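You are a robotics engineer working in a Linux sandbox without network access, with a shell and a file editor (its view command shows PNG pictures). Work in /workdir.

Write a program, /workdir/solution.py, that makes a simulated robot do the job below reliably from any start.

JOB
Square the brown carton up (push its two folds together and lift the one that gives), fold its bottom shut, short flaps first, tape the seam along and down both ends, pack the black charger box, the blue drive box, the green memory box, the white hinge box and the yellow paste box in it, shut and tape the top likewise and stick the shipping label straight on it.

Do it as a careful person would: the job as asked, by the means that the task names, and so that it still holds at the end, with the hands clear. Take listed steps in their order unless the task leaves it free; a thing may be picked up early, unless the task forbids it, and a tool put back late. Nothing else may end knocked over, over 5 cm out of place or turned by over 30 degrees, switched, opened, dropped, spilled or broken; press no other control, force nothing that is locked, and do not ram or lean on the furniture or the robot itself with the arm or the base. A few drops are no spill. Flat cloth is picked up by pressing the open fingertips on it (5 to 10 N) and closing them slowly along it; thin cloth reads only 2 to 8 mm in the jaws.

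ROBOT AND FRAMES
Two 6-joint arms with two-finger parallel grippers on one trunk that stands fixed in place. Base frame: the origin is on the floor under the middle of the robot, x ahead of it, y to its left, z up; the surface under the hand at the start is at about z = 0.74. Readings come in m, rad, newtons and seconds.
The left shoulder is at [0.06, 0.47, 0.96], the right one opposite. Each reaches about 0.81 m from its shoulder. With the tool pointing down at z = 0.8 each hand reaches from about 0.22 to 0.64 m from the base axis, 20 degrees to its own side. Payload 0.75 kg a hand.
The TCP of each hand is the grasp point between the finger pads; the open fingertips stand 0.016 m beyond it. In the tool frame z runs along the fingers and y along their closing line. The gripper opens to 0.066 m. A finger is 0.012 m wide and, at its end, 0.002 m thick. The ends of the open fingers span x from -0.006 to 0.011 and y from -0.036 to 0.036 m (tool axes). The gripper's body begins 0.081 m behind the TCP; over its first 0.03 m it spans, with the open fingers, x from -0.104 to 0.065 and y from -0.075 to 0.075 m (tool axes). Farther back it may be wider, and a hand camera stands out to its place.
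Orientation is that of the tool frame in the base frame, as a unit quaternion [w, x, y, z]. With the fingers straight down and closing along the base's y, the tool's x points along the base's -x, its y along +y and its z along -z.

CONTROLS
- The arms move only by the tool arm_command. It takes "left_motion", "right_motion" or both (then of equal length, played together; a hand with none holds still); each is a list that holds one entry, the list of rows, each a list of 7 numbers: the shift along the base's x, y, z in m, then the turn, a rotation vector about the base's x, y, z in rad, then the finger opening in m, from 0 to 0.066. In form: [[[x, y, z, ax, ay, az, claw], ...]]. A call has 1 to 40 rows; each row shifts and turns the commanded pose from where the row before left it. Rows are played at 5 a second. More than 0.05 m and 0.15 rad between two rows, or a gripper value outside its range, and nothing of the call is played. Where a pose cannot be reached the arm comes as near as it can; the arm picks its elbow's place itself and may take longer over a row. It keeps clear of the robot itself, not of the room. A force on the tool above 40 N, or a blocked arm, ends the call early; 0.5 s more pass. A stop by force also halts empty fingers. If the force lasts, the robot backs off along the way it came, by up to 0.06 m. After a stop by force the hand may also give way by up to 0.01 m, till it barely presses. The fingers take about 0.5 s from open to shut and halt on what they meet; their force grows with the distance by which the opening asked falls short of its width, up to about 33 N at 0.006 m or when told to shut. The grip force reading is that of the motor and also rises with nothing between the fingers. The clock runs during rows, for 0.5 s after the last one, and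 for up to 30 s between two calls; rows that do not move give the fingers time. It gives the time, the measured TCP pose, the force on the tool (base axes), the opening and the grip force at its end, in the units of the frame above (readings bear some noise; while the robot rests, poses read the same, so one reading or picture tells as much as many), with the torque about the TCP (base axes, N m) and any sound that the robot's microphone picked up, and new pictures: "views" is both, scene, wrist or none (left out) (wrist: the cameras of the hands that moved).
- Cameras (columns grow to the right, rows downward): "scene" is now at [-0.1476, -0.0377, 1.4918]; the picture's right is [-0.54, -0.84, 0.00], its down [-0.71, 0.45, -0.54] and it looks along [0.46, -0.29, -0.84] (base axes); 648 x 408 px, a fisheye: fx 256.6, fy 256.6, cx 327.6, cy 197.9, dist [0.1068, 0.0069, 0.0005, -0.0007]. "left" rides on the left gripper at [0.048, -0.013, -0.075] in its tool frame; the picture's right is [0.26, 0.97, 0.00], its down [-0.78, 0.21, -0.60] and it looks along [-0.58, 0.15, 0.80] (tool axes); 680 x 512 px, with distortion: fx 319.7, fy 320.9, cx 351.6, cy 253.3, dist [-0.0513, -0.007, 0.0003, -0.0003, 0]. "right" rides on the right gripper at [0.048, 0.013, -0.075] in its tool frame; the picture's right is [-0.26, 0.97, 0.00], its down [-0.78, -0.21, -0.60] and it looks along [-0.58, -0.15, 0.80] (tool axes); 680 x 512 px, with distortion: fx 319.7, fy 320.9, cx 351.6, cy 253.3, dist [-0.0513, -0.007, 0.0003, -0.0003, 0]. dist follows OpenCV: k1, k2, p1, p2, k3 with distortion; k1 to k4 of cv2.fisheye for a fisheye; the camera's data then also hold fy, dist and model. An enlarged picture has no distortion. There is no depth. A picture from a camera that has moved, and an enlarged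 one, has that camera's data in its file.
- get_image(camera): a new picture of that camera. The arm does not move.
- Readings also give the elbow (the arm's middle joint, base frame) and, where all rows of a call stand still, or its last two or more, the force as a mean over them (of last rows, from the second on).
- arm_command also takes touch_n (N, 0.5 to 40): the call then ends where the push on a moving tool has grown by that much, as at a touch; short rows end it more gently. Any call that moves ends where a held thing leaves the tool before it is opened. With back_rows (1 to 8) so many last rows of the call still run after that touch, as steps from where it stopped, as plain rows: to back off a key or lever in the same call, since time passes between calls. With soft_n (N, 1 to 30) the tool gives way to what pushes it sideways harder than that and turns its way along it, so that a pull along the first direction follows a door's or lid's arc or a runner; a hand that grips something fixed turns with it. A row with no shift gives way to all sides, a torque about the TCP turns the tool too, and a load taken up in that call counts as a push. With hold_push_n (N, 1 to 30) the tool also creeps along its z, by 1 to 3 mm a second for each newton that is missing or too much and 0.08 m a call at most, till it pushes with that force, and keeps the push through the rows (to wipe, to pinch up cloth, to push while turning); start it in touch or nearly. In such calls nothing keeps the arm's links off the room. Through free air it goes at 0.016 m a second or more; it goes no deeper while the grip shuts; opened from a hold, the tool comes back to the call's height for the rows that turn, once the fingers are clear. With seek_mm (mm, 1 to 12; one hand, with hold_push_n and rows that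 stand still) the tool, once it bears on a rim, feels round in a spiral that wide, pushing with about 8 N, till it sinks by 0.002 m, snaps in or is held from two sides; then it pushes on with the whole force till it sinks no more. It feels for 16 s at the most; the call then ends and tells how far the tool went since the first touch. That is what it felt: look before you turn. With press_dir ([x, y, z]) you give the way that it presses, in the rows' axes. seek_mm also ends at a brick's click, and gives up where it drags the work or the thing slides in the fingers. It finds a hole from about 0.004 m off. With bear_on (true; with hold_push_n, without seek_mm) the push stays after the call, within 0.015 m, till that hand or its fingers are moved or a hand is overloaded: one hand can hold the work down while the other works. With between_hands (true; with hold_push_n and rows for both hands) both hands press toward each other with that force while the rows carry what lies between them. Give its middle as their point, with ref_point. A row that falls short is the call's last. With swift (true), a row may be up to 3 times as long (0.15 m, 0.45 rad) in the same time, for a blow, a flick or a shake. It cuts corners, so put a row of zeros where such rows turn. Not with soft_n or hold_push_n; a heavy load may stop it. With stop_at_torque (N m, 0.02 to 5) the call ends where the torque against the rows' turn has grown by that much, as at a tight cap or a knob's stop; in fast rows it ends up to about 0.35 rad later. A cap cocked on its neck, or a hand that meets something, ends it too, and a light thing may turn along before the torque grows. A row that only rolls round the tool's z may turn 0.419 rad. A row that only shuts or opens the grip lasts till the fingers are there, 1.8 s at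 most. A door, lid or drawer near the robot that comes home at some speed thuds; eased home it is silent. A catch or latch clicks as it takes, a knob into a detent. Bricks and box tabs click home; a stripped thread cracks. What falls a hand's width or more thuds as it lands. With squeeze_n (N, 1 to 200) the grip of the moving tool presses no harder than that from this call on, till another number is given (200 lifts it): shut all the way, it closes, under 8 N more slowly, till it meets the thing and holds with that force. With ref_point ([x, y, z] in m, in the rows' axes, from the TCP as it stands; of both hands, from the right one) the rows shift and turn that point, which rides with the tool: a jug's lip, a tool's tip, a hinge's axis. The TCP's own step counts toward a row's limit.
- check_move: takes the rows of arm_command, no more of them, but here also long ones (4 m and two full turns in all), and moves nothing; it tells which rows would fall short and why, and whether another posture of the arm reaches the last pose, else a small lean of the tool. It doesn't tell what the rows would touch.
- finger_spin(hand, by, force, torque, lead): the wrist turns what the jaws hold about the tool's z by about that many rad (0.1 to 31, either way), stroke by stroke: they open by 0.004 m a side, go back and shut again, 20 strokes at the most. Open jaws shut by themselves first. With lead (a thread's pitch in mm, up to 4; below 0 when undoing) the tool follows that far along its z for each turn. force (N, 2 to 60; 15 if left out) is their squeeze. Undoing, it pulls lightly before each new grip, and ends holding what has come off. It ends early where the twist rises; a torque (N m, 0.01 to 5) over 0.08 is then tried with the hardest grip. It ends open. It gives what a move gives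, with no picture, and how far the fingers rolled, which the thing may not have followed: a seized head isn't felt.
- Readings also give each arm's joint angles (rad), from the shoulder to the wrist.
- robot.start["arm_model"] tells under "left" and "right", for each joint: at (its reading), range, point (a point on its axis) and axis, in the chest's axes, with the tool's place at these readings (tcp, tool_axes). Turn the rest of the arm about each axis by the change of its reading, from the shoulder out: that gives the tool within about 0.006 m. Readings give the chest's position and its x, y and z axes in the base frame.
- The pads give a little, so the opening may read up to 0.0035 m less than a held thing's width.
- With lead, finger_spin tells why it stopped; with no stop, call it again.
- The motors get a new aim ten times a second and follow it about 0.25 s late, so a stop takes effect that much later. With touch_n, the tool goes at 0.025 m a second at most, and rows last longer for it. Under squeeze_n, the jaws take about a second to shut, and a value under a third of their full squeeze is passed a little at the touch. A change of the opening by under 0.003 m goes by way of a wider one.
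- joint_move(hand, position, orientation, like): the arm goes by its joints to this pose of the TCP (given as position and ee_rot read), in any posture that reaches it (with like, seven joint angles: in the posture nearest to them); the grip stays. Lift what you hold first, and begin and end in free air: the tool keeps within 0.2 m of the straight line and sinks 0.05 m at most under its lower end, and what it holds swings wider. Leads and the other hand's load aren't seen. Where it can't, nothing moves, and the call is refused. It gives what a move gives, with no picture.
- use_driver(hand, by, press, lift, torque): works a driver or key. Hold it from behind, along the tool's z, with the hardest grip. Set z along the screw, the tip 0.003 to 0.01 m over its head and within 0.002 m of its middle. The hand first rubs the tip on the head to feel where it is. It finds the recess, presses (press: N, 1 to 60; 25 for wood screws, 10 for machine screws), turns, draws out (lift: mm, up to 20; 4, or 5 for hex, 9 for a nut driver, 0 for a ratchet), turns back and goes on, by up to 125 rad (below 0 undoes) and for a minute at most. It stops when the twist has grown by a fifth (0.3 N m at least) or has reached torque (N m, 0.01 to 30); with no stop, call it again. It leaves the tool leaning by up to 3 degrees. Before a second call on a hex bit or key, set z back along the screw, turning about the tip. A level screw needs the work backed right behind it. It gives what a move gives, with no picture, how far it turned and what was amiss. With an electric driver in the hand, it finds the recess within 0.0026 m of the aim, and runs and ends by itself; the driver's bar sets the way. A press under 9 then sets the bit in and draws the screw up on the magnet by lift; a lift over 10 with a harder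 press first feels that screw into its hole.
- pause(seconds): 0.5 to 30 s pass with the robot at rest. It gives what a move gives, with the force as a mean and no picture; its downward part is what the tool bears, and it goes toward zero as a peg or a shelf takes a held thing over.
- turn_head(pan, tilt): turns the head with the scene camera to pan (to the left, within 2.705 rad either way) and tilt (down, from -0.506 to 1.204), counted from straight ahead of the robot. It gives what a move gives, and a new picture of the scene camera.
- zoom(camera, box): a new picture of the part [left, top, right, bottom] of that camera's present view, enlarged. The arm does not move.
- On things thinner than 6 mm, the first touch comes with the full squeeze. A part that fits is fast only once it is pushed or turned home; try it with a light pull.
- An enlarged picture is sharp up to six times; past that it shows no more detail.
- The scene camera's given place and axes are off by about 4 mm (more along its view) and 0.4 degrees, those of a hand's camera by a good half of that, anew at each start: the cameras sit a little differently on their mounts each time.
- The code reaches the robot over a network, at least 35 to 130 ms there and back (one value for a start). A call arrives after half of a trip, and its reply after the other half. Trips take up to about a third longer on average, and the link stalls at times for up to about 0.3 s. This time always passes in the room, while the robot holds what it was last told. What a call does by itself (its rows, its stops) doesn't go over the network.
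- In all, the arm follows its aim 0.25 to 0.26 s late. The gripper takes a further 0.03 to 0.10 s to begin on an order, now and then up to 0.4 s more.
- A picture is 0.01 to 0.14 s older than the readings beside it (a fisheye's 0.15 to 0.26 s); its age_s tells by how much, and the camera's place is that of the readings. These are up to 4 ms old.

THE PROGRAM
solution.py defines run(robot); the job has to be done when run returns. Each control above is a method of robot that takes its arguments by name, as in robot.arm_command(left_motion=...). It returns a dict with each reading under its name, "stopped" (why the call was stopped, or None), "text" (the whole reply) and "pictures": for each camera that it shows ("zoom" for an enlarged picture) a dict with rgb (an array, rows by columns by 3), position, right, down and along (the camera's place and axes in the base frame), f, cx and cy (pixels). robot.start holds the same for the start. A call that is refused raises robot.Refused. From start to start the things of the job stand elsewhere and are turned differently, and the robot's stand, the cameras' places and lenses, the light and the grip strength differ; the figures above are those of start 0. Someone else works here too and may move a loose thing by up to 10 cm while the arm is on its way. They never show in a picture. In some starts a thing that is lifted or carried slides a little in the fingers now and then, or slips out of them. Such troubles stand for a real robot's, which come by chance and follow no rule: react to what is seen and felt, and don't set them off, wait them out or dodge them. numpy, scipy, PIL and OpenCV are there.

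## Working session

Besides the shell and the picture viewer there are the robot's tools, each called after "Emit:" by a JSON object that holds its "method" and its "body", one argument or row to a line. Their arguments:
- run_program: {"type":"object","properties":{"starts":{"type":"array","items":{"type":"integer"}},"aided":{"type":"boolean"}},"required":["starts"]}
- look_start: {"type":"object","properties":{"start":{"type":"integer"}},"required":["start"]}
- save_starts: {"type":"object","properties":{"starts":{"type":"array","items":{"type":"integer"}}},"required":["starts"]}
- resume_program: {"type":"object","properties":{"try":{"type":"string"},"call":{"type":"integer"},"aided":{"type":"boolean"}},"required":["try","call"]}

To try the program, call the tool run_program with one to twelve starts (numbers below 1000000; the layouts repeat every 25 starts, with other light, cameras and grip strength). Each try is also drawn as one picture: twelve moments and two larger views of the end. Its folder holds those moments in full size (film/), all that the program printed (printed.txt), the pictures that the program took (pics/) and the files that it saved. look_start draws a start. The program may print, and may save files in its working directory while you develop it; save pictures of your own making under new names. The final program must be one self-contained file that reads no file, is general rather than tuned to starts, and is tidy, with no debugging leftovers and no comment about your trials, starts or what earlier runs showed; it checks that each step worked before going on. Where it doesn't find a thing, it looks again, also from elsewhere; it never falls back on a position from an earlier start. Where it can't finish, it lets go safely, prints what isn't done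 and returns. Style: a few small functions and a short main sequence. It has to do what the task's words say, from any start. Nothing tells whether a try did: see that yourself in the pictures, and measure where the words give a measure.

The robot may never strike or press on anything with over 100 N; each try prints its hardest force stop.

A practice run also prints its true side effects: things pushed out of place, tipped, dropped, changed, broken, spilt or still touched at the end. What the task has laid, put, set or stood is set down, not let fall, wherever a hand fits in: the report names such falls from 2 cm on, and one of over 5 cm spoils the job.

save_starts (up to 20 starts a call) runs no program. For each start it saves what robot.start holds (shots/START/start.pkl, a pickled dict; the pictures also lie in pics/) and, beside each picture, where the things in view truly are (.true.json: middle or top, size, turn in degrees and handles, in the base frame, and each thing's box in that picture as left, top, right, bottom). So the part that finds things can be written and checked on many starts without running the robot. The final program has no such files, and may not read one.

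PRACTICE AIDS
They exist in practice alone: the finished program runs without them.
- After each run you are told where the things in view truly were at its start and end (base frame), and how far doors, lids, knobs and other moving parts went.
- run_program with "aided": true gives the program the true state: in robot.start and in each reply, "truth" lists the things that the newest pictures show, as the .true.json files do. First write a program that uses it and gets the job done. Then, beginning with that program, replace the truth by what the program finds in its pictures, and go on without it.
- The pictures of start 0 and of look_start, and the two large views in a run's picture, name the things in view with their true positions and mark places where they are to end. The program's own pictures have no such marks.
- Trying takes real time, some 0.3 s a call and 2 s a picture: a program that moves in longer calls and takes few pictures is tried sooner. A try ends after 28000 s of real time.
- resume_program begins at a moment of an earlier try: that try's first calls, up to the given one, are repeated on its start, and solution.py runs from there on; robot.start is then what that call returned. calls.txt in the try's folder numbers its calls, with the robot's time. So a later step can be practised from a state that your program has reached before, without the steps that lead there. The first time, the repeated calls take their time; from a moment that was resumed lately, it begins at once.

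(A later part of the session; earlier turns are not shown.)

Emit:
{"method": "run_program", "body": {
  "starts": [2,3,6,12,18,19,20,21],
  "aided": true
}}

```text
start 2: the program ran to its end; ended at 246 s after 88 calls; force stops 1, the hardest at 60 N; side effects: none; picture: runs/069_start2/film.png
truly, at the start (base frame, m): black charger box middle [0.281, 0.257, 0.758], turned 86.0 degrees; brown carton inside top [0.365, -0.075, 0.833], turned -90.0 degrees; blue drive box middle [0.385, 0.147, 0.751], turned -76.0 degrees; green memory box middle [0.487, 0.086, 0.749], turned -163.0 degrees; white hinge box middle [0.608, -0.11, 0.754], turned -93.0 degrees; yellow paste box middle [0.618, -0.277, 0.751], turned -74.0 degrees; shipping label middle [0.508, 0.2, 0.815], turned -90.0 degrees; brown carton back wall middle [0.41, -0.255, 0.752], turned to 178.0 degrees (shut 90.0, open 0.0); brown carton back bottom flap middle [0.314, -0.255, 0.752], turned to 0.0 degrees (shut 90.0, open 0.0); brown carton back top flap middle [0.506, -0.255, 0.752], turned to 0.0 degrees (shut 90.0, open 0.0); brown carton front bottom flap middle [0.314, -0.075, 0.742], turned to 0.0 degrees (shut 90.0, open 0.0); brown carton left wall middle [0.41, -0.045, 0.749], turned to 2.0 degrees (shut 90.0, open 0.0); brown carton left bottom flap middle [0.318, -0.045, 0.749], turned to 0.0 degrees (shut 90.0, open 0.0); brown carton front top flap middle [0.506, -0.075, 0.742], turned to 0.0 degrees (shut 90.0, open 0.0); brown carton left top flap middle [0.502, -0.045, 0.749], turned to 0.0 degrees (shut 90.0, open 0.0); label feeder middle [0.531, 0.2, 0.777], turned -90.0 degrees
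truly, at the end (base frame, m): brown carton middle [0.411, -0.046, 0.742], turned -92.0 degrees; black charger box middle [0.281, 0.257, 0.758], turned 86.0 degrees; brown carton inside top [0.366, -0.045, 0.833], turned -92.0 degrees; blue drive box middle [0.259, 0.379, 0.751], turned -103.0 degrees; green memory box middle [0.489, 0.103, 0.749], turned -180.0 degrees; white hinge box middle [0.608, -0.11, 0.754], turned -93.0 degrees; yellow paste box middle [0.618, -0.277, 0.751], turned -74.0 degrees; shipping label middle [0.508, 0.2, 0.815], turned -90.0 degrees; brown carton right wall middle [0.405, -0.256, 0.745], turned to 2.0 degrees (shut 90.0, open 0.0); brown carton back wall middle [0.406, -0.226, 0.752], turned to 178.0 degrees (shut 90.0, open 0.0); brown carton left wall middle [0.412, -0.016, 0.749], turned to 2.0 degrees (shut 90.0, open 0.0); brown carton right bottom flap middle [0.313, -0.253, 0.745], turned to -0.0 degrees (shut 90.0, open 0.0); brown carton left bottom flap middle [0.319, -0.013, 0.749], turned to 0.0 degrees (shut 90.0, open 0.0); brown carton back bottom flap middle [0.31, -0.223, 0.752], turned to 0.1 degrees (shut 90.0, open 0.0); brown carton right top flap middle [0.498, -0.258, 0.745], turned to -0.0 degrees (shut 90.0, open 0.0); brown carton front bottom flap middle [0.314, -0.043, 0.742], turned to 0.2 degrees (shut 90.0, open 0.0)
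truly, parts that move: brown carton back wall turns from 90 (shut) to 0 (open) degrees: 178 at the start, 99.8 to 178 on the way, 178 at the end; brown carton back bottom flap turns from 90 (shut) to 0 (open) degrees: 0 at the start, 0 to 0.1 on the way, 0.1 at the end; brown carton back top flap turns from 90 (shut) to 0 (open) degrees: 0 at the start, 0 to 0.1 on the way, 0.1 at the end; brown carton front bottom flap turns from 90 (shut) to 0 (open) degrees: 0 at the start, 0 to 0.2 on the way, 0.2 at the end; brown carton left wall turns from 90 (shut) to 0 (open) degrees: 2 at the start, 2 to 80.2 on the way, 2 at the end; brown carton left bottom flap turns from 90 (shut) to 0 (open) degrees: 0 at the start, 0 to 0 on the way, 0 at the end; brown carton front top flap turns from 90 (shut) to 0 (open) degrees: 0 at the start, 0 to 0 on the way, 0 at the end; brown carton left top flap turns from 90 (shut) to 0 (open) degrees: 0 at the start, 0 to 0 on the way, 0 at the end
ERR step 0 call 88 the carton is no longer where it was ['persist', '<lambda>', 'square_up', 'approach']

start 3: the program ran to its end; ended at 516 s after 193 calls; force stops 0; side effects: none; picture: runs/069_start3/film.png
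truly, at the start (base frame, m): brown carton middle [0.41, -0.175, 0.742], turned -90.0 degrees; black charger box middle [0.295, 0.09, 0.758], turned -87.0 degrees; brown carton inside top [0.365, -0.175, 0.833], turned -90.0 degrees; blue drive box middle [0.393, 0.057, 0.751], turned -57.0 degrees; green memory box middle [0.622, -0.089, 0.749], turned 118.0 degrees; white hinge box middle [0.608, -0.21, 0.754], turned -93.0 degrees; yellow paste box middle [0.625, -0.383, 0.751], turned 74.0 degrees; shipping label middle [0.508, 0.1, 0.815], turned -90.0 degrees; label feeder middle [0.531, 0.1, 0.777], turned -90.0 degrees; brown carton back wall middle [0.41, -0.355, 0.752], turned to 178.0 degrees (shut 90.0, open 0.0); brown carton left bottom flap middle [0.318, -0.145, 0.749], turned to 0.0 degrees (shut 90.0, open 0.0); brown carton left wall middle [0.41, -0.145, 0.749], turned to 2.0 degrees (shut 90.0, open 0.0); brown carton back bottom flap middle [0.314, -0.355, 0.752], turned to 0.0 degrees (shut 90.0, open 0.0); brown carton back top flap middle [0.506, -0.355, 0.752], turned to 0.0 degrees (shut 90.0, open 0.0); lithium cell middle [0.346, 0.243, 0.755], turned 90.0 degrees; lithium cell middle [0.384, 0.243, 0.755], turned -90.0 degrees
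truly, at the end (base frame, m): brown carton middle [0.382, -0.218, 0.925], turned -81.0 degrees; black charger box middle [0.259, 0.365, 0.758], turned -103.0 degrees; blue drive box middle [0.259, 0.243, 0.751], turned -106.0 degrees; green memory box middle [0.622, -0.089, 0.749], turned 118.0 degrees; white hinge box middle [0.608, -0.21, 0.754], turned -93.0 degrees; yellow paste box middle [0.625, -0.383, 0.751], turned 74.0 degrees; shipping label middle [0.508, 0.1, 0.815], turned -90.0 degrees; brown carton right top flap middle [0.311, -0.356, 0.834], turned to -0.0 degrees (shut 90.0, open 0.0); brown carton right wall middle [0.402, -0.341, 0.833], turned to 87.9 degrees (shut 90.0, open 0.0); brown carton front top flap middle [0.287, -0.234, 0.924], turned to 1.1 degrees (shut 90.0, open 0.0); brown carton right bottom flap middle [0.439, -0.289, 0.832], turned to 92.3 degrees (shut 90.0, open 0.0); grey pack shell middle [0.318, 0.54, 0.746], turned -90.0 degrees; red tape gun middle [0.413, -0.624, 0.769], turned 9.0 degrees; brown carton front bottom flap middle [0.459, -0.205, 0.889], turned to 53.2 degrees (shut 90.0, open 0.0); lithium cell middle [0.346, 0.327, 0.755], turned -90.0 degrees; lithium cell middle [0.384, 0.327, 0.755], turned -90.0 degrees
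truly, parts that move: brown carton back wall turns from 90 (shut) to 0 (open) degrees: 178 at the start, 45 to 178 on the way, 92.1 at the end; brown carton left bottom flap turns from 90 (shut) to 0 (open) degrees: 0 at the start, 0 to 149.8 on the way, 90.5 at the end; brown carton left wall turns from 90 (shut) to 0 (open) degrees: 2 at the start, 2 to 135 on the way, 87.9 at the end; brown carton back bottom flap turns from 90 (shut) to 0 (open) degrees: 0 at the start, 0 to 90.3 on the way, 52 at the end; brown carton back top flap turns from 90 (shut) to 0 (open) degrees: 0 at the start, -6.9 to 0.3 on the way, -0 at the end; brown carton front bottom flap turns from 90 (shut) to 0 (open) degrees: 0 at the start, 0 to 90.3 on the way, 53.2 at the end; brown carton left top flap turns from 90 (shut) to 0 (open) degrees: 0 at the start, 0 to 0 on the way, -0 at the end; brown carton front top flap turns from 90 (shut) to 0 (open) degrees: 0 at the start, -0.6 to 1.2 on the way, 1.1 at the end
ERR step 5 call 193 tuple index out of range ['best_option', 'plans_for', 'plan_clasp', 'middle']

start 6: the program ran to its end; ended at 168 s after 82 calls; force stops 3, the hardest at 49 N; side effects: sp carton back is still touched; picture: runs/069_start6/film.png
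truly, at the start (base frame, m): black charger box middle [0.33, 0.221, 0.758], turned 158.0 degrees; brown carton inside top [0.399, -0.052, 0.833], turned -94.0 degrees; blue drive box middle [0.436, 0.255, 0.751], turned -96.0 degrees; green memory box middle [0.723, 0.247, 0.749], turned 143.0 degrees; white hinge box middle [0.666, -0.078, 0.754], turned 17.0 degrees; yellow paste box middle [0.637, -0.257, 0.751], turned 105.0 degrees; shipping label middle [0.545, 0.227, 0.815], turned -82.0 degrees; brown carton back bottom flap middle [0.336, -0.228, 0.752], turned to 0.0 degrees (shut 90.0, open 0.0); brown carton front bottom flap middle [0.347, -0.049, 0.742], turned to 0.0 degrees (shut 90.0, open 0.0); brown carton left bottom flap middle [0.353, -0.019, 0.749], turned to 0.0 degrees (shut 90.0, open 0.0); brown carton back wall middle [0.432, -0.234, 0.752], turned to 178.0 degrees (shut 90.0, open 0.0); brown carton left wall middle [0.445, -0.025, 0.749], turned to 2.0 degrees (shut 90.0, open 0.0); brown carton back top flap middle [0.528, -0.24, 0.752], turned to 0.0 degrees (shut 90.0, open 0.0); brown carton front top flap middle [0.54, -0.061, 0.742], turned to 0.0 degrees (shut 90.0, open 0.0); brown carton left top flap middle [0.538, -0.03, 0.749], turned to 0.0 degrees (shut 90.0, open 0.0); label feeder middle [0.568, 0.231, 0.777], turned -82.0 degrees
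truly, at the end (base frame, m): brown carton middle [0.447, -0.065, 0.743], turned -95.0 degrees; black charger box middle [0.33, 0.221, 0.758], turned 158.0 degrees; brown carton inside top [0.402, -0.062, 0.834], turned -95.0 degrees; blue drive box middle [0.436, 0.255, 0.751], turned -96.0 degrees; green memory box middle [0.723, 0.247, 0.749], turned 143.0 degrees; white hinge box middle [0.666, -0.078, 0.754], turned 17.0 degrees; yellow paste box middle [0.637, -0.257, 0.751], turned 105.0 degrees; shipping label middle [0.545, 0.227, 0.815], turned -82.0 degrees; red tape gun middle [0.463, -0.448, 0.769], turned 6.0 degrees; brown carton left wall middle [0.449, -0.035, 0.75], turned to 2.0 degrees (shut 90.0, open 0.0); brown carton back wall middle [0.432, -0.244, 0.751], turned to 178.0 degrees (shut 90.0, open 0.0); brown carton right bottom flap middle [0.338, -0.267, 0.744], turned to -0.0 degrees (shut 90.0, open 0.0); brown carton left bottom flap middle [0.357, -0.027, 0.75], turned to 0.0 degrees (shut 90.0, open 0.0); brown carton left top flap middle [0.541, -0.042, 0.75], turned to 0.0 degrees (shut 90.0, open 0.0); brown carton back top flap middle [0.528, -0.252, 0.751], turned to 0.0 degrees (shut 90.0, open 0.0); brown carton back bottom flap middle [0.336, -0.236, 0.751], turned to 0.0 degrees (shut 90.0, open 0.0)
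truly, parts that move: brown carton back bottom flap turns from 90 (shut) to 0 (open) degrees: 0 at the start, 0 to 0 on the way, 0 at the end; brown carton front bottom flap turns from 90 (shut) to 0 (open) degrees: 0 at the start, 0 to 0 on the way, 0 at the end; brown carton left bottom flap turns from 90 (shut) to 0 (open) degrees: 0 at the start, 0 to 0 on the way, 0 at the end; brown carton back wall turns from 90 (shut) to 0 (open) degrees: 178 at the start, 178 to 178 on the way, 178 at the end; brown carton left wall turns from 90 (shut) to 0 (open) degrees: 2 at the start, 2 to 2 on the way, 2 at the end; brown carton back top flap turns from 90 (shut) to 0 (open) degrees: 0 at the start, 0 to 0 on the way, 0 at the end; brown carton front top flap turns from 90 (shut) to 0 (open) degrees: 0 at the start, 0 to 0 on the way, 0 at the end; brown carton left top flap turns from 90 (shut) to 0 (open) degrees: 0 at the start, 0 to 0 on the way, 0 at the end
ERR step 0 call 82 a move was cut short (stopped in row 5 (right hand): the force on the tool passed its limit at 47 N  ['square_up', 'raise_fold', 'feel_surface', 'move']

start 12: the program ran to its end; ended at 264 s after 105 calls; force stops 0; side effects: none; picture: runs/069_start12/film.png
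truly, at the start (base frame, m): brown carton middle [0.415, -0.048, 0.742], turned -91.0 degrees; black charger box middle [0.332, 0.167, 0.758], turned -125.0 degrees; brown carton inside top [0.371, -0.047, 0.833], turned -91.0 degrees; blue drive box middle [0.374, 0.294, 0.751], turned 168.0 degrees; green memory box middle [0.626, -0.061, 0.749], turned -1.0 degrees; white hinge box middle [0.578, 0.128, 0.754], turned 140.0 degrees; yellow paste box middle [0.629, -0.213, 0.751], turned 76.0 degrees; shipping label middle [0.587, 0.263, 0.815], turned -87.0 degrees; brown carton front bottom flap middle [0.319, -0.046, 0.742], turned to 0.0 degrees (shut 90.0, open 0.0); brown carton left bottom flap middle [0.324, -0.016, 0.749], turned to 0.0 degrees (shut 90.0, open 0.0); brown carton left wall middle [0.416, -0.018, 0.749], turned to 2.0 degrees (shut 90.0, open 0.0); brown carton back bottom flap middle [0.315, -0.226, 0.752], turned to 0.0 degrees (shut 90.0, open 0.0); brown carton back wall middle [0.411, -0.228, 0.752], turned to 178.0 degrees (shut 90.0, open 0.0); brown carton left top flap middle [0.508, -0.02, 0.749], turned to 0.0 degrees (shut 90.0, open 0.0); brown carton front top flap middle [0.512, -0.051, 0.742], turned to 0.0 degrees (shut 90.0, open 0.0); brown carton back top flap middle [0.507, -0.23, 0.752], turned to 0.0 degrees (shut 90.0, open 0.0)
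truly, at the end (base frame, m): brown carton middle [0.324, -0.269, 0.881], turned -57.0 degrees; black charger box middle [0.332, 0.167, 0.758], turned -125.0 degrees; brown carton inside top [0.4, -0.218, 0.926], turned -57.0 degrees; blue drive box middle [0.374, 0.294, 0.751], turned 168.0 degrees; green memory box middle [0.626, -0.061, 0.749], turned -1.0 degrees; white hinge box middle [0.578, 0.128, 0.754], turned 140.0 degrees; yellow paste box middle [0.629, -0.213, 0.751], turned 76.0 degrees; shipping label middle [0.587, 0.263, 0.815], turned -87.0 degrees; brown carton front bottom flap middle [0.354, -0.249, 0.96], turned to 53.1 degrees (shut 90.0, open 0.0); brown carton right bottom flap middle [0.445, -0.284, 0.925], turned to 93.5 degrees (shut 90.0, open 0.0); brown carton right wall middle [0.469, -0.323, 0.881], turned to 87.9 degrees (shut 90.0, open 0.0); brown carton back bottom flap middle [0.45, -0.193, 0.96], turned to 53.2 degrees (shut 90.0, open 0.0); lithium cell middle [0.395, 0.477, 0.755], turned -90.0 degrees; lithium cell middle [0.433, 0.477, 0.755], turned -90.0 degrees; lithium cell middle [0.395, 0.393, 0.755], turned 90.0 degrees; lithium cell middle [0.471, 0.477, 0.755], turned 90.0 degrees
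truly, parts that move: brown carton front bottom flap turns from 90 (shut) to 0 (open) degrees: 0 at the start, 0 to 90.3 on the way, 53.1 at the end; brown carton left bottom flap turns from 90 (shut) to 0 (open) degrees: 0 at the start, 0 to 150.2 on the way, 91.9 at the end; brown carton left wall turns from 90 (shut) to 0 (open) degrees: 2 at the start, 2 to 135 on the way, 87.9 at the end; brown carton back bottom flap turns from 90 (shut) to 0 (open) degrees: 0 at the start, 0 to 90.3 on the way, 53.2 at the end; brown carton back wall turns from 90 (shut) to 0 (open) degrees: 178 at the start, 45 to 178 on the way, 92.1 at the end; brown carton left top flap turns from 90 (shut) to 0 (open) degrees: 0 at the start, 0 to 0 on the way, 0 at the end; brown carton front top flap turns from 90 (shut) to 0 (open) degrees: 0 at the start, -0.9 to 0.8 on the way, 0.6 at the end; brown carton back top flap turns from 90 (shut) to 0 (open) degrees: 0 at the start, 0 to 0.3 on the way, 0.3 at the end
ERR step 4 call 105 the right arm cannot get at its work ['persist', 'take_gun', 'approach', 'enter']

start 18: the program ran to its end; ended at 381 s after 112 calls; force stops 1, the hardest at 40 N; side effects: none; picture: runs/069_start18/film.png
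truly, at the start (base frame, m): brown carton middle [0.41, -0.075, 0.742], turned -90.0 degrees; black charger box middle [0.317, 0.228, 0.758], turned 56.0 degrees; brown carton inside top [0.365, -0.075, 0.833], turned -90.0 degrees; blue drive box middle [0.609, 0.061, 0.751], turned 55.0 degrees; green memory box middle [0.463, 0.089, 0.749], turned -170.0 degrees; white hinge box middle [0.632, -0.127, 0.754], turned -78.0 degrees; yellow paste box middle [0.609, -0.278, 0.751], turned 135.0 degrees; shipping label middle [0.508, 0.2, 0.815], turned -90.0 degrees; brown carton back bottom flap middle [0.314, -0.255, 0.752], turned to 0.0 degrees (shut 90.0, open 0.0); brown carton back wall middle [0.41, -0.255, 0.752], turned to 178.0 degrees (shut 90.0, open 0.0); brown carton back top flap middle [0.506, -0.255, 0.752], turned to 0.0 degrees (shut 90.0, open 0.0); brown carton front bottom flap middle [0.314, -0.075, 0.742], turned to 0.0 degrees (shut 90.0, open 0.0); brown carton left bottom flap middle [0.318, -0.045, 0.749], turned to 0.0 degrees (shut 90.0, open 0.0); brown carton left wall middle [0.41, -0.045, 0.749], turned to 2.0 degrees (shut 90.0, open 0.0); label feeder middle [0.531, 0.2, 0.777], turned -90.0 degrees; brown carton front top flap middle [0.506, -0.075, 0.742], turned to 0.0 degrees (shut 90.0, open 0.0)
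truly, at the end (base frame, m): brown carton middle [0.458, -0.057, 0.753], turned -104.0 degrees; black charger box middle [0.317, 0.228, 0.758], turned 56.0 degrees; brown carton inside top [0.412, -0.054, 0.845], turned -104.0 degrees; blue drive box middle [0.609, 0.061, 0.751], turned 55.0 degrees; green memory box middle [0.463, 0.089, 0.749], turned -170.0 degrees; white hinge box middle [0.632, -0.127, 0.754], turned -78.0 degrees; yellow paste box middle [0.609, -0.278, 0.751], turned 135.0 degrees; shipping label middle [0.508, 0.2, 0.815], turned -90.0 degrees; brown carton left bottom flap middle [0.377, -0.001, 0.795], turned to 0.1 degrees (shut 90.0, open 0.0); brown carton left wall middle [0.466, -0.024, 0.795], turned to 22.4 degrees (shut 90.0, open 0.0); brown carton front bottom flap middle [0.364, -0.033, 0.753], turned to 0.3 degrees (shut 90.0, open 0.0); brown carton right wall middle [0.407, -0.257, 0.768], turned to 22.4 degrees (shut 90.0, open 0.0); brown carton right top flap middle [0.496, -0.279, 0.768], turned to -0.0 degrees (shut 90.0, open 0.0); brown carton back wall middle [0.415, -0.224, 0.809], turned to 157.6 degrees (shut 90.0, open 0.0); red tape gun middle [0.404, -0.516, 0.769], turned 10.0 degrees; brown carton back top flap middle [0.508, -0.248, 0.809], turned to 0.2 degrees (shut 90.0, open 0.0)
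truly, parts that move: brown carton back bottom flap turns from 90 (shut) to 0 (open) degrees: 0 at the start, 0 to 0.1 on the way, 0.1 at the end; brown carton back wall turns from 90 (shut) to 0 (open) degrees: 178 at the start, 97.9 to 178 on the way, 157.6 at the end; brown carton back top flap turns from 90 (shut) to 0 (open) degrees: 0 at the start, 0 to 0.2 on the way, 0.2 at the end; brown carton front bottom flap turns from 90 (shut) to 0 (open) degrees: 0 at the start, 0 to 0.3 on the way, 0.3 at the end; brown carton left bottom flap turns from 90 (shut) to 0 (open) degrees: 0 at the start, 0 to 0.1 on the way, 0.1 at the end; brown carton left wall turns from 90 (shut) to 0 (open) degrees: 2 at the start, 2 to 82.1 on the way, 22.4 at the end; brown carton front top flap turns from 90 (shut) to 0 (open) degrees: 0 at the start, 0 to 1.2 on the way, 1.2 at the end; brown carton left top flap turns from 90 (shut) to 0 (open) degrees: 0 at the start, 0 to 0 on the way, -0 at the end
ERR step 0 call 112 the carton is not to be seen ['<lambda>', 'square_up', 'approach', 'locate']

start 19: the program ran to its end; ended at 574 s after 202 calls; force stops 0; side effects: none; picture: runs/069_start19/film.png
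truly, at the start (base frame, m): brown carton middle [0.46, -0.025, 0.742], turned -90.0 degrees; black charger box middle [0.313, 0.214, 0.758], turned -87.0 degrees; brown carton inside top [0.415, -0.025, 0.833], turned -90.0 degrees; blue drive box middle [0.425, 0.274, 0.751], turned 50.0 degrees; green memory box middle [0.642, 0.118, 0.749], turned -72.0 degrees; white hinge box middle [0.668, -0.095, 0.754], turned 164.0 degrees; yellow paste box middle [0.648, -0.287, 0.751], turned -82.0 degrees; shipping label middle [0.558, 0.25, 0.815], turned -90.0 degrees; brown carton back bottom flap middle [0.364, -0.205, 0.752], turned to 0.0 degrees (shut 90.0, open 0.0); label feeder middle [0.581, 0.25, 0.777], turned -90.0 degrees; brown carton back wall middle [0.46, -0.205, 0.752], turned to 178.0 degrees (shut 90.0, open 0.0); brown carton front bottom flap middle [0.364, -0.025, 0.742], turned to 0.0 degrees (shut 90.0, open 0.0); brown carton left bottom flap middle [0.368, 0.005, 0.749], turned to 0.0 degrees (shut 90.0, open 0.0); lithium cell middle [0.396, 0.393, 0.755], turned 90.0 degrees; lithium cell middle [0.434, 0.393, 0.755], turned -90.0 degrees; brown carton left wall middle [0.46, 0.005, 0.749], turned to 2.0 degrees (shut 90.0, open 0.0)
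truly, at the end (base frame, m): brown carton middle [0.441, -0.306, 0.787], turned -90.0 degrees; black charger box middle [0.313, 0.214, 0.758], turned -87.0 degrees; blue drive box middle [0.425, 0.274, 0.751], turned 50.0 degrees; green memory box middle [0.642, 0.118, 0.749], turned -72.0 degrees; white hinge box middle [0.668, -0.095, 0.754], turned 164.0 degrees; yellow paste box middle [0.648, -0.287, 0.751], turned -82.0 degrees; shipping label middle [0.558, 0.25, 0.815], turned -90.0 degrees; brown carton right top flap middle [0.401, -0.428, 0.911], turned to -0.0 degrees (shut 90.0, open 0.0); brown carton back top flap middle [0.32, -0.307, 0.955], turned to 0.0 degrees (shut 90.0, open 0.0); brown carton right wall middle [0.36, -0.428, 0.828], turned to 89.9 degrees (shut 90.0, open 0.0); brown carton back wall middle [0.277, -0.307, 0.869], turned to 90.1 degrees (shut 90.0, open 0.0); brown carton front top flap middle [0.483, -0.306, 0.874], turned to 1.2 degrees (shut 90.0, open 0.0); brown carton right bottom flap middle [0.338, -0.383, 0.785], turned to 88.5 degrees (shut 90.0, open 0.0); lithium cell middle [0.396, 0.477, 0.755], turned -90.0 degrees; lithium cell middle [0.434, 0.477, 0.755], turned -90.0 degrees; red tape gun middle [0.465, -0.474, 0.769], turned 17.0 degrees
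truly, parts that move: brown carton back bottom flap turns from 90 (shut) to 0 (open) degrees: 0 at the start, 0 to 90.3 on the way, 52.2 at the end; brown carton back wall turns from 90 (shut) to 0 (open) degrees: 178 at the start, 45 to 178 on the way, 90.1 at the end; brown carton front bottom flap turns from 90 (shut) to 0 (open) degrees: 0 at the start, 0 to 90.3 on the way, 63.5 at the end; brown carton left bottom flap turns from 90 (shut) to 0 (open) degrees: 0 at the start, 0 to 149.5 on the way, 88.3 at the end; brown carton left wall turns from 90 (shut) to 0 (open) degrees: 2 at the start, 2 to 135 on the way, 89.9 at the end; brown carton right bottom flap turns from 90 (shut) to 0 (open) degrees: -0 at the start, -0 to 150.9 on the way, 88.5 at the end; brown carton back top flap turns from 90 (shut) to 0 (open) degrees: 0 at the start, -2 to 0.2 on the way, 0 at the end; brown carton front top flap turns from 90 (shut) to 0 (open) degrees: 0 at the start, -0.9 to 1.3 on the way, 1.2 at the end
ERR step 6 call 202 tuple index out of range ['best_option', 'plans_for', 'plan_clasp', 'middle']

start 20: the program ran to its end; ended at 150 s after 81 calls; force stops 3, the hardest at 60 N; side effects: sp carton back is still touched; picture: runs/069_start20/film.png
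truly, at the start (base frame, m): brown carton middle [0.409, -0.093, 0.742], turned -102.0 degrees; black charger box middle [0.307, 0.173, 0.758], turned -86.0 degrees; brown carton inside top [0.365, -0.084, 0.833], turned -102.0 degrees; blue drive box middle [0.397, 0.118, 0.751], turned 86.0 degrees; green memory box middle [0.629, 0.062, 0.749], turned -84.0 degrees; white hinge box middle [0.634, -0.083, 0.754], turned 74.0 degrees; yellow paste box middle [0.644, -0.229, 0.751], turned -116.0 degrees; shipping label middle [0.519, 0.216, 0.815], turned -105.0 degrees; brown carton back wall middle [0.373, -0.269, 0.752], turned to 178.0 degrees (shut 90.0, open 0.0); brown carton back bottom flap middle [0.278, -0.25, 0.752], turned to 0.0 degrees (shut 90.0, open 0.0); brown carton back top flap middle [0.467, -0.288, 0.752], turned to 0.0 degrees (shut 90.0, open 0.0); brown carton left wall middle [0.415, -0.063, 0.749], turned to 2.0 degrees (shut 90.0, open 0.0); brown carton front bottom flap middle [0.314, -0.073, 0.742], turned to 0.0 degrees (shut 90.0, open 0.0); brown carton front top flap middle [0.503, -0.112, 0.742], turned to 0.0 degrees (shut 90.0, open 0.0); brown carton left bottom flap middle [0.324, -0.045, 0.749], turned to 0.0 degrees (shut 90.0, open 0.0); brown carton left top flap middle [0.505, -0.082, 0.749], turned to 0.0 degrees (shut 90.0, open 0.0)
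truly, at the end (base frame, m): brown carton middle [0.412, -0.105, 0.742], turned -104.0 degrees; black charger box middle [0.307, 0.173, 0.758], turned -86.0 degrees; brown carton inside top [0.369, -0.095, 0.834], turned -104.0 degrees; blue drive box middle [0.397, 0.119, 0.751], turned 86.0 degrees; green memory box middle [0.629, 0.062, 0.749], turned -84.0 degrees; white hinge box middle [0.634, -0.083, 0.754], turned 74.0 degrees; yellow paste box middle [0.644, -0.229, 0.751], turned -116.0 degrees; shipping label middle [0.519, 0.216, 0.815], turned -105.0 degrees; brown carton right wall middle [0.362, -0.309, 0.744], turned to 2.0 degrees (shut 90.0, open 0.0); brown carton left wall middle [0.419, -0.076, 0.75], turned to 2.0 degrees (shut 90.0, open 0.0); brown carton back wall middle [0.369, -0.279, 0.752], turned to 178.0 degrees (shut 90.0, open 0.0); brown carton right bottom flap middle [0.272, -0.287, 0.744], turned to -0.0 degrees (shut 90.0, open 0.0); brown carton right top flap middle [0.452, -0.331, 0.744], turned to -0.0 degrees (shut 90.0, open 0.0); brown carton left bottom flap middle [0.33, -0.053, 0.75], turned to 0.0 degrees (shut 90.0, open 0.0); brown carton left top flap middle [0.509, -0.098, 0.75], turned to 0.0 degrees (shut 90.0, open 0.0); brown carton back bottom flap middle [0.276, -0.256, 0.752], turned to 0.0 degrees (shut 90.0, open 0.0)
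truly, parts that move: brown carton back wall turns from 90 (shut) to 0 (open) degrees: 178 at the start, 178 to 178 on the way, 178 at the end; brown carton back bottom flap turns from 90 (shut) to 0 (open) degrees: 0 at the start, 0 to 0 on the way, 0 at the end; brown carton back top flap turns from 90 (shut) to 0 (open) degrees: 0 at the start, 0 to 0 on the way, 0 at the end; brown carton left wall turns from 90 (shut) to 0 (open) degrees: 2 at the start, 2 to 2 on the way, 2 at the end; brown carton front bottom flap turns from 90 (shut) to 0 (open) degrees: 0 at the start, 0 to 0 on the way, 0 at the end; brown carton front top flap turns from 90 (shut) to 0 (open) degrees: 0 at the start, 0 to 0 on the way, 0 at the end; brown carton left bottom flap turns from 90 (shut) to 0 (open) degrees: 0 at the start, 0 to 0 on the way, 0 at the end; brown carton left top flap turns from 90 (shut) to 0 (open) degrees: 0 at the start, 0 to 0 on the way, 0 at the end
ERR step 0 call 81 a move was cut short (stopped in row 5 (right hand): the force on the tool passed its limit at 47 N  ['square_up', 'raise_fold', 'feel_surface', 'move']

start 21: the program ran to its end; ended at 161 s after 89 calls; force stops 3, the hardest at 49 N; side effects: sp carton back is still touched; picture: runs/069_start21/film.png
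truly, at the start (base frame, m): brown carton middle [0.386, -0.104, 0.742], turned -95.0 degrees; black charger box middle [0.328, 0.114, 0.758], turned -166.0 degrees; brown carton inside top [0.341, -0.1, 0.833], turned -95.0 degrees; blue drive box middle [0.444, 0.215, 0.751], turned -66.0 degrees; green memory box middle [0.616, -0.044, 0.749], turned -105.0 degrees; white hinge box middle [0.585, -0.193, 0.754], turned -18.0 degrees; yellow paste box middle [0.617, -0.319, 0.751], turned 35.0 degrees; shipping label middle [0.568, 0.152, 0.815], turned -81.0 degrees; brown carton back wall middle [0.369, -0.283, 0.752], turned to 178.0 degrees (shut 90.0, open 0.0); brown carton left wall middle [0.389, -0.074, 0.749], turned to 2.0 degrees (shut 90.0, open 0.0); brown carton front bottom flap middle [0.29, -0.095, 0.742], turned to 0.0 degrees (shut 90.0, open 0.0); brown carton front top flap middle [0.482, -0.113, 0.742], turned to 0.0 degrees (shut 90.0, open 0.0); brown carton left bottom flap middle [0.297, -0.066, 0.749], turned to 0.0 degrees (shut 90.0, open 0.0); brown carton back bottom flap middle [0.273, -0.274, 0.752], turned to 0.0 degrees (shut 90.0, open 0.0); brown carton left top flap middle [0.481, -0.083, 0.749], turned to 0.0 degrees (shut 90.0, open 0.0); brown carton back top flap middle [0.465, -0.292, 0.752], turned to 0.0 degrees (shut 90.0, open 0.0)
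truly, at the end (base frame, m): brown carton middle [0.382, -0.116, 0.743], turned -94.0 degrees; black charger box middle [0.286, 0.166, 0.758], turned -165.0 degrees; brown carton inside top [0.338, -0.114, 0.835], turned -94.0 degrees; blue drive box middle [0.444, 0.215, 0.751], turned -66.0 degrees; green memory box middle [0.616, -0.044, 0.749], turned -105.0 degrees; white hinge box middle [0.585, -0.193, 0.754], turned -18.0 degrees; yellow paste box middle [0.617, -0.319, 0.751], turned 35.0 degrees; shipping label middle [0.568, 0.152, 0.815], turned -81.0 degrees; brown carton right wall middle [0.366, -0.326, 0.744], turned to 2.0 degrees (shut 90.0, open 0.0); brown carton left wall middle [0.384, -0.086, 0.75], turned to 2.0 degrees (shut 90.0, open 0.0); brown carton back wall middle [0.368, -0.296, 0.751], turned to 178.0 degrees (shut 90.0, open 0.0); brown carton right top flap middle [0.458, -0.333, 0.744], turned to 0.0 degrees (shut 90.0, open 0.0); brown carton right bottom flap middle [0.274, -0.319, 0.744], turned to 0.0 degrees (shut 90.0, open 0.0); brown carton left top flap middle [0.477, -0.093, 0.75], turned to 0.0 degrees (shut 90.0, open 0.0); brown carton left bottom flap middle [0.292, -0.079, 0.75], turned to 0.0 degrees (shut 90.0, open 0.0); brown carton back top flap middle [0.464, -0.303, 0.751], turned to 0.0 degrees (shut 90.0, open 0.0)
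truly, parts that move: brown carton back wall turns from 90 (shut) to 0 (open) degrees: 178 at the start, 178 to 178 on the way, 178 at the end; brown carton left wall turns from 90 (shut) to 0 (open) degrees: 2 at the start, 2 to 2 on the way, 2 at the end; brown carton front bottom flap turns from 90 (shut) to 0 (open) degrees: 0 at the start, 0 to 0 on the way, -0 at the end; brown carton front top flap turns from 90 (shut) to 0 (open) degrees: 0 at the start, 0 to 0 on the way, -0 at the end; brown carton left bottom flap turns from 90 (shut) to 0 (open) degrees: 0 at the start, 0 to 0 on the way, 0 at the end; brown carton back bottom flap turns from 90 (shut) to 0 (open) degrees: 0 at the start, 0 to 0 on the way, 0 at the end; brown carton left top flap turns from 90 (shut) to 0 (open) degrees: 0 at the start, 0 to 0 on the way, 0 at the end; brown carton back top flap turns from 90 (shut) to 0 (open) degrees: 0 at the start, 0 to 0 on the way, 0 at the end
ERR step 0 call 89 a move was cut short (stopped in row 6 (right hand): the force on the tool passed its limit at 47 N  ['square_up', 'raise_fold', 'feel_surface', 'move']
```

```bash
cd /workdir && cat > dev/lg.sh <<'E'
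#!/bin/bash
# lg.sh run start from to : compact log between calls
cd /workdir; awk -v a=${3:-0} -v b=${4:-9999} '{n=substr($1,2)+0} $1~/^\[[0-9]+\]/ && n>=a && n<=b' runs/$1_start$2/log.txt | grep -vE "\] (way|plan|box|CHECKPOINT|bundle|scan|snap) " | grep -E "${G:-.}" | sed -E "s/ \[[-0-9. ]{20,}\]//g; s/ r[0-9.]+ F/ F/g; s/\[ +/[/g; s/ +/ /g; s/0\./\./g; s/'//g" | cut -c1-${W:-190}
E
chmod +x dev/lg.sh; dev/lg.sh 069 2 48 70; echo; dev/lg.sh 069 6 48 66
```

```text
[48] t83 L p[.41 .055 .756] e[1 2 0] F[-1 20 5] w1.4 R p[.41 -.365 .768] e[-1 -2 -1] F[-1 -17 -1] w32.6 
[49] t91 L p[.423 .027 .756] e[14 14 -1] F[-6 18 8] w2.7 R p[.408 -.251 .941] e[-2 7 5] F[3 -1 13] w29.7 
[50] t94 L p[.408 .172 .975] e[0 -1 0] F[4 -2 0] w3.7 
[51] t97 R p[.407 -.109 .877] e[-3 -4 -9] F[-4 -2 0] w29.7 
[52] t113 L p[.407 .173 .975] e[-2 1 1] F[2 0 -2] w3.7 R p[.409 -.108 .877] e[-2 -2 -9] F[-1 -2 0] w29.7 {seconds: 16}
[53] t117 R p[.411 -.27 .969] e[0 1 0] F[1 0 -2] w29.7 
[54] t120 L p[.345 .501 1.117] e[0 1 -1] F[0 -1 -3] w66.2 
[55] t122 R p[.347 -.499 1.12 ] e[2 1 2] F[0 0 -2] w66.0 
[56] SEE carton h .11 .52 moved 0 0 0 .0 err ? lean 72 {}
[56] TROUBLE the carton does not stand square
[57] t128 L p[.346 .501 1.118] e[0 0 1] F[0 0 1] w66.2 R p[.347 -.499 1.121] e[2 1 3] F[0 0 -1] w66.0 
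[58] t128 L p[.346 .501 1.118] e[0 0 1] F[1 0 1] w66.2 R p[.347 -.499 1.121] e[0 0 0] F[-1 0 -2] w66.0 
[58] aside blue drive box [.261 .379 .751]
[59] t159 L p[.385 .149 .836] e[-1 0 1] F[-1 1 0] w66.2 
[60] SEE blue l .24 .63 moved -0 -0 0 .8 err 0 0 0 .7
[61] t161 L p[.385 .148 .76 ] e[0 0 0] F[-1 0 2] w66.2 
[62] t163 L p[.385 .148 .76 ] e[-1 0 0] F[-3 2 3] w5.5 
[63] t164 L p[.385 .148 .836] e[0 0 1] F[1 -1 -4] w49.9 
[64] t167 L p[.261 .379 .836] e[1 -1 1] F[3 -1 -3] w49.9 
[65] t170 L p[.259 .38 .76 ] e[-2 0 0] F[-3 1 10] w5.1 
[66] t171 L p[.259 .381 .759] e[-2 1 -1] F[0 0 0] w63.0 
[67] t173 L p[.261 .381 .837] e[0 1 2] F[0 0 -3] w63.0 
[68] SEE blue l .23 .62 moved -1 0 0 .1 err 0 0 0 .2
[69] t178 L p[.345 .501 1.119] e[0 1 1] F[0 -1 -2] w65.9 
[69] aside green memory box None
[69] aside green memory box None
[69] room .2105
[70] t211 L p[.375 .106 .844] e[-4 0 -1] F[-1 1 1] w4.0 

[48] t85 L p[.452 .08 .755] e[-1 -1 11] F[-4 3 6] w3.0 R p[.429 -.356 .762] e[-2 -1 13] F[-5 -2 8] w3.2 stopped in row 5 (right hand): the force on the tool passed its limit at 49 N (the rea
[49] t86 L p[.452 .08 .755] e[0 0 0] F[0 0 1] w3.0 R p[.428 -.356 .762] e[-2 -1 13] F[-4 -2 8] w3.1 
[50] t87 L p[.452 .08 .755] e[0 0 0] F[0 -1 -1] w3.0 R p[.428 -.356 .762] e[0 0 0] F[-1 0 3] w29.4 
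[50] TROUBLE a move was cut short (stopped in row 5 (right hand): the force on the tool passed its limit at 49 N (the readings are from after the stop); the commanded pose is now the measure
[51] t88 L p[.452 .08 .755] e[0 0 0] F[0 -2 0] w3.0 R p[.428 -.356 .762] e[0 0 0] F[-1 0 2] w29.5 
[52] t89 L p[.452 .077 .759] e[1 -3 3] F[0 -1 1] w16.0 
[53] t91 L p[.446 .094 .81 ] e[0 -1 -2] F[4 -2 -3] w16.2 
[54] t98 L p[.343 .5 1.115] e[-2 0 0] F[3 -1 1] w66.0 
[55] t99 L p[.343 .5 1.115] e[-2 0 0] F[3 0 3] w66.0 R p[.429 -.356 .763] e[0 0 0] F[2 0 0] w3.2 
[56] t101 R p[.43 -.353 .765] e[2 3 2] F[0 2 1] w41.8 
[57] t103 R p[.423 -.365 .819] e[-1 1 -1] F[1 0 -2] w42.1 
[58] t106 R p[.344 -.493 1.118] e[-2 2 1] F[-1 1 -2] w65.8 
[58] room .476
[59] t115 L p[.453 .091 .845] e[0 0 0] F[-3 3 2] w3.1 
[60] t118 R p[.43 -.355 .86 ] e[-1 0 0] F[0 0 2] w3.1 
[62] SEE carton lh .16 .44 moved 1 -5 0 .4 err 2 -0 0 .1 lean 88 {rw: 2.0, lw: 2.0, bw: 178.0, rbf: .0, lbf: .0, btf: .0, ltf: .0}
[63] t124 L p[.456 .077 .766] e[3 2 -1] F[-3 2 2] w3.1 R p[.427 -.359 .775] e[-3 1 3] F[1 1 1] w3.1 
[64] t126 L p[.455 .075 .755] e[2 0 11] F[-3 3 5] w3.4 R p[.426 -.36 .762] e[-3 0 12] F[-3 -2 7] w29.8 stopped in row 6 (right hand): the force on the tool passed its limit at 49 N (the read
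[65] t127 L p[.455 .075 .755] e[0 0 0] F[-1 1 1] w3.0 R p[.426 -.36 .762] e[-3 0 12] F[-4 0 7] w29.8 
[66] t128 L p[.455 .075 .755] e[0 0 0] F[-2 2 2] w3.1 R p[.426 -.36 .762] e[0 0 0] F[0 0 2] w29.8 
[66] TROUBLE a move was cut short (stopped in row 6 (right hand): the force on the tool passed its limit at 49 N (the readings are from after the stop); the commanded pose is now the measure
```

```bash
cd /workdir && sed -i 's#s/0\\./\\./g#s/([^0-9])0\\./\\1./g#' dev/lg.sh && G="SEE|ROLL|laid|STEP|TROU" W=120 dev/lg.sh 069 3 48 150; echo; G="SEE held|ROLL|laid|TROU" W=120 dev/lg.sh 069 19 48 165; grep "plan take_gun" runs/069_start12/log.txt | head -1
```

```text
[56] SEE carton h .16 .51 moved 0 0 0 .0 err 0 -19 0 .0 lean -6 {rbf: -.0, rw: 89.8, bbf: .0, bw: 90.2, rtf: .0, btf: .0
[57] STEP 1 turn it bottom up
[62] SEE carton lrh .19 .47 moved -0 0 0 .1 err -0 -19 0 .1 lean -6 {lw: 89.8, rw: 89.8, lbf: -.0, ltf: -.0, rbf: -.0, r
[70] SEE carton h .17 .54 moved -2 0 0 .6 err -2 1 0 .4 lean .0 {rbf: -.0, fbf: .1, rw: 90.6, bbf: .0, rtf: -.0}
[71] STEP 2 fold the bottom short flaps
[76] SEE carton lrh .20 .49 moved 0 -0 0 .0 err -2 1 0 .4 lean .0 {rbf: -.0, lbf: -.0, lw: 90.6, rw: 90.6, fbf: .1, bbf:
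[84] SEE carton h .15 .50 moved -0 -2 0 .5 err -1 1 0 .1 lean .0 {fbf: .1, rbf: 92.5, rw: 88.8, bbf: .0, rtf: -.0, lbf: 
[85] STEP 3 fold the bottom long flaps
[95] SEE carton h .08 .42 moved 5 3 0 .5 err -0 1 0 .4 lean .0 {fbf: 53.1, rbf: 92.4, rw: 87.9, bbf: 53.1, lbf: 91.6, rt
[96] STEP 4 tape the bottom
[97] SEE tape h .31 .62 moved 0 -0 0 .1 err -0 -2 0 .2
[99] SEE tape h .31 .61 moved -0 0 0 .0 err -0 -2 0 .2
[108] SEE carton lh .14 .50 moved -3 -2 0 .9 err -2 0 0 1.3 lean .0 {lbf: 91.6, lw: 87.9, fbf: 90.3, bbf: 90.3, bw: 92.1
[109] SEE held h .02 .21 moved 26 17 2 8.6 err 55 31 -3 15.0
[110] ROLL want [3. -134. -34.] got [1. -136. -35.] w19.5 T-.34 
[111] ROLL want [3. -129. -28.] got [2. -129. -31.] w19.7 T-1.14 
[112] ROLL want [3. -128. -26.] got [2. -129. -30.] w19.8 T-1.35 
[113] ROLL want [3. -127. -25.] got [2. -128. -30.] w19.8 T-1.33 
[114] ROLL want [3. -128. 27.] got [6. -107. 34.] w19.6 T-.12 
[115] SEE held h .02 .20 moved 17 17 5 6.4 err 48 43 10 16.3
[116] ROLL want [3. -100. 28.] got [2. -94. 29.] w19.6 T-.06 
[117] ROLL want [3. -107. 12.] got [2. -104. 10.] w19.1 T.46 
[118] ROLL want [3. -109. 11.] got [1. -106. 6.] w19.1 T.48 
[119] ROLL want [3. -110. 10.] got [-. -106. 6.] w19.1 T.59 
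[120] ROLL want [3. -55. 21.] got [1. -56. 17.] w19.0 T-.21 
[125] SEE carton lh .11 .39 moved -1 -6 0 .2 err -1 -3 0 1.5 lean .0 {lbf: 91.6, lw: 87.9, bbf: 72.6, bw: 92.1, fbf: 81.
[126] SEE held h .01 .19 moved 24 19 1 9.0 err 62 29 -7 15.8
[127] ROLL want [3. -35. 20.] got [4. -34. 23.] w19.2 T.25 
[128] ROLL want [3. -39. 14.] got [. -36. 13.] w19.2 T.43 
[129] ROLL want [3. -40. 14.] got [-. -36. 12.] w19.2 T.49 
[130] ROLL want [3. -41. 13.] got [. -37. 10.] w19.0 T.45 
[132] ROLL want [3. 142. -8.] got [1. 142. -10.] w19.2 T.38 
[133] SEE held h .03 .24 moved -37 -19 3 11.6 err 51 7 2 11.4
[134] ROLL want [3. 132. -9.] got [2. 128. -9.] w19.2 T.31 
[135] ROLL want [3. 128. -3.] got [4. 114. -1.] w19.2 T.58 
[136] ROLL want [3. 127. -1.] got [5. 110. 1.] w19.2 T.60 
[137] ROLL want [3. 126. .] got [5. 105. 4.] w19.2 T.51 
[138] ROLL want [3. 140. -40.] got [3. 136. -41.] w19.1 T.23 
[139] ROLL want [3. 182. 61.] got [2. 182. 59.] w19.1 T.33 
[139] laid [False, False, False, False]
[148] SEE carton h .10 .42 moved 3 -3 0 3.9 err -1 2 0 .4 lean .0 {fbf: 53.4, rbf: 92.3, rw: 91.0, bbf: 53.5, lbf: 91.5,
[149] SEE tape h .34 .66 moved 9 -9 0 1.1 err -0 -3 0 .1
[150] STEP 5 lay it down

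[89] TROUBLE a move was cut short (out of reach)
[120] SEE held h .01 .19 moved -19 -14 -3 6.2 err 8 -3 -7 5.2
[121] ROLL want [3. -134. -34.] got [1. -138. -36.] w19.5 T-.37 
[122] ROLL want [3. -129. -28.] got [1. -130. -32.] w19.7 T-1.09 
[123] ROLL want [3. -128. -26.] got [1. -130. -32.] w19.7 T-1.23 
[124] ROLL want [3. -127. -25.] got [2. -129. -31.] w19.8 T-1.41 
[125] ROLL want [3. -128. 27.] got [6. -107. 36.] w20.1 T-.13 
[126] SEE held h .00 .18 moved 0 3 -1 1.4 err 26 29 7 11.6
[127] ROLL want [3. -100. 28.] got [2. -94. 28.] w20.1 T-.09 
[128] ROLL want [3. -107. 12.] got [2. -105. 10.] w19.0 T.44 
[129] ROLL want [3. -109. 11.] got [1. -106. 8.] w19.0 T.49 
[130] ROLL want [3. -110. 10.] got [-1. -107. 5.] w19.0 T.63 
[131] ROLL want [3. -55. 21.] got [1. -56. 18.] w19.0 T-.18 
[137] SEE held h .03 .22 moved -4 -2 -4 1.1 err 44 15 -14 10.4
[138] ROLL want [3. -35. 20.] got [3. -33. 24.] w19.0 T.19 
[139] ROLL want [3. -39. 14.] got [-1. -36. 13.] w19.0 T.51 
[140] ROLL want [3. -40. 14.] got [-1. -36. 11.] w19.0 T.51 
[141] ROLL want [3. -41. 13.] got [-2. -37. 10.] w19.0 T.54 
[143] ROLL want [3. 142. -8.] got [-. 139. -11.] w19.2 T.33 
[144] SEE held h .02 .21 moved -14 -11 2 5.1 err 82 17 -2 20.3
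[145] ROLL want [3. 132. -9.] got [1. 126. -9.] w19.2 T.28 
[146] ROLL want [3. 128. -3.] got [3. 111. -2.] w19.2 T.52 
[147] ROLL want [3. 127. -1.] got [3. 107. 2.] w19.2 T.48 
[148] ROLL want [3. 126. .] got [4. 104. 4.] w19.2 T.36 
[149] ROLL want [3. 140. -40.] got [2. 134. -41.] w19.2 T.23 
[150] ROLL want [3. 182. 61.] got [2. 181. 58.] w19.2 T.33 
[150] laid [False, False, False, False]
[99] plan take_gun.<locals>.<lambda> right -0.4014 {'twist': -4}
```

```bash
cd /workdir && cat tmp/o2 | cut -c1-200
```

```text
0 0:0.26 1:0.36 5:bla dL 0.27 6:0.28 7:dL sR 8:dR sR 9:dL sR 10:dR sR 11:dR sR 12:0.61 61s robot 836s
1 0:blu cR bla dL 0.38 1:0.48 5:bla cL 0.12 6:0.29 7:sR 8:dR sR 9:cL sR 10:sR 11:dR sR 12:0.61 185s robot 854s
3 0:0.41 1:0.48 5:blu cL bla cL 0.37 6:0.28 7:dL sR 8:dR sR 9:dL sR 10:sR 11:sR 12:0.61 73s robot 844s
4 0:0.30 1:0.34 5:0.37 6:0.35 7:sR 8:dR sR 9:sR 10:dR sR 11:dR sR 12:0.61 84s robot 793s
5 0:blu cL yel dR 0.15 1:0.38 5:0.29 6:0.28 7:dL sR 8:dL sR 9:dL sR 10:sR 11:dR sR 12:0.61 135s robot 858s
6 0:0.48 1:0.48 5:0.37 6:0.27 7:dL sR 8:dL cL sR 9:dL sR 10:dR sR 11:dR sR 12:0.37 61s robot 845s
7 0:0.38 1:bla dL 0.63 5:0.05 6:0.35 7:dL sR 8:dL sR 9:dL sR 10:dR sR 11:dR sR 12:0.44 133s robot 847s
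8 0:0.11 1:0.19 5: 0.00 FAIL the arms have no room to work 125s robot 252s
9 0:0.41 1:0.48 5:blu! bla dL blu! 0.26 6:0.27 7:dL sR 8:dR sR 9:dL sR 10:dR sR 11:sR 12:0.61 63s robot 818s
10 0:bla dL 0.13 1:0.47 5:bla dL 0.27 6:0.27 7:dL sR 8:dR sR 9:dL sR 10:dR sR 11:dR sR 12:0.61 100s robot 849s
11 0:0.25 1:0.48 5:0.12 6:0.29 7:dL sR 8:dL sR 9:dL sR 10:dR sR 11:sR 12:0.05 153s robot 814s
12 0:0.65 1:0.34 4: T(the right arm cannot get at its work) T(the right arm cannot get at its work) T(the right arm cannot get at its work) FAIL the right arm cannot get at its work 11s robot 125s
13 0:bla cL 0.62 1:0.62 5:0.29 6:0.28 7:dL sR 8:dL sR 9:dL sR 10:sR 11:sR 12:0.58 75s robot 821s
```

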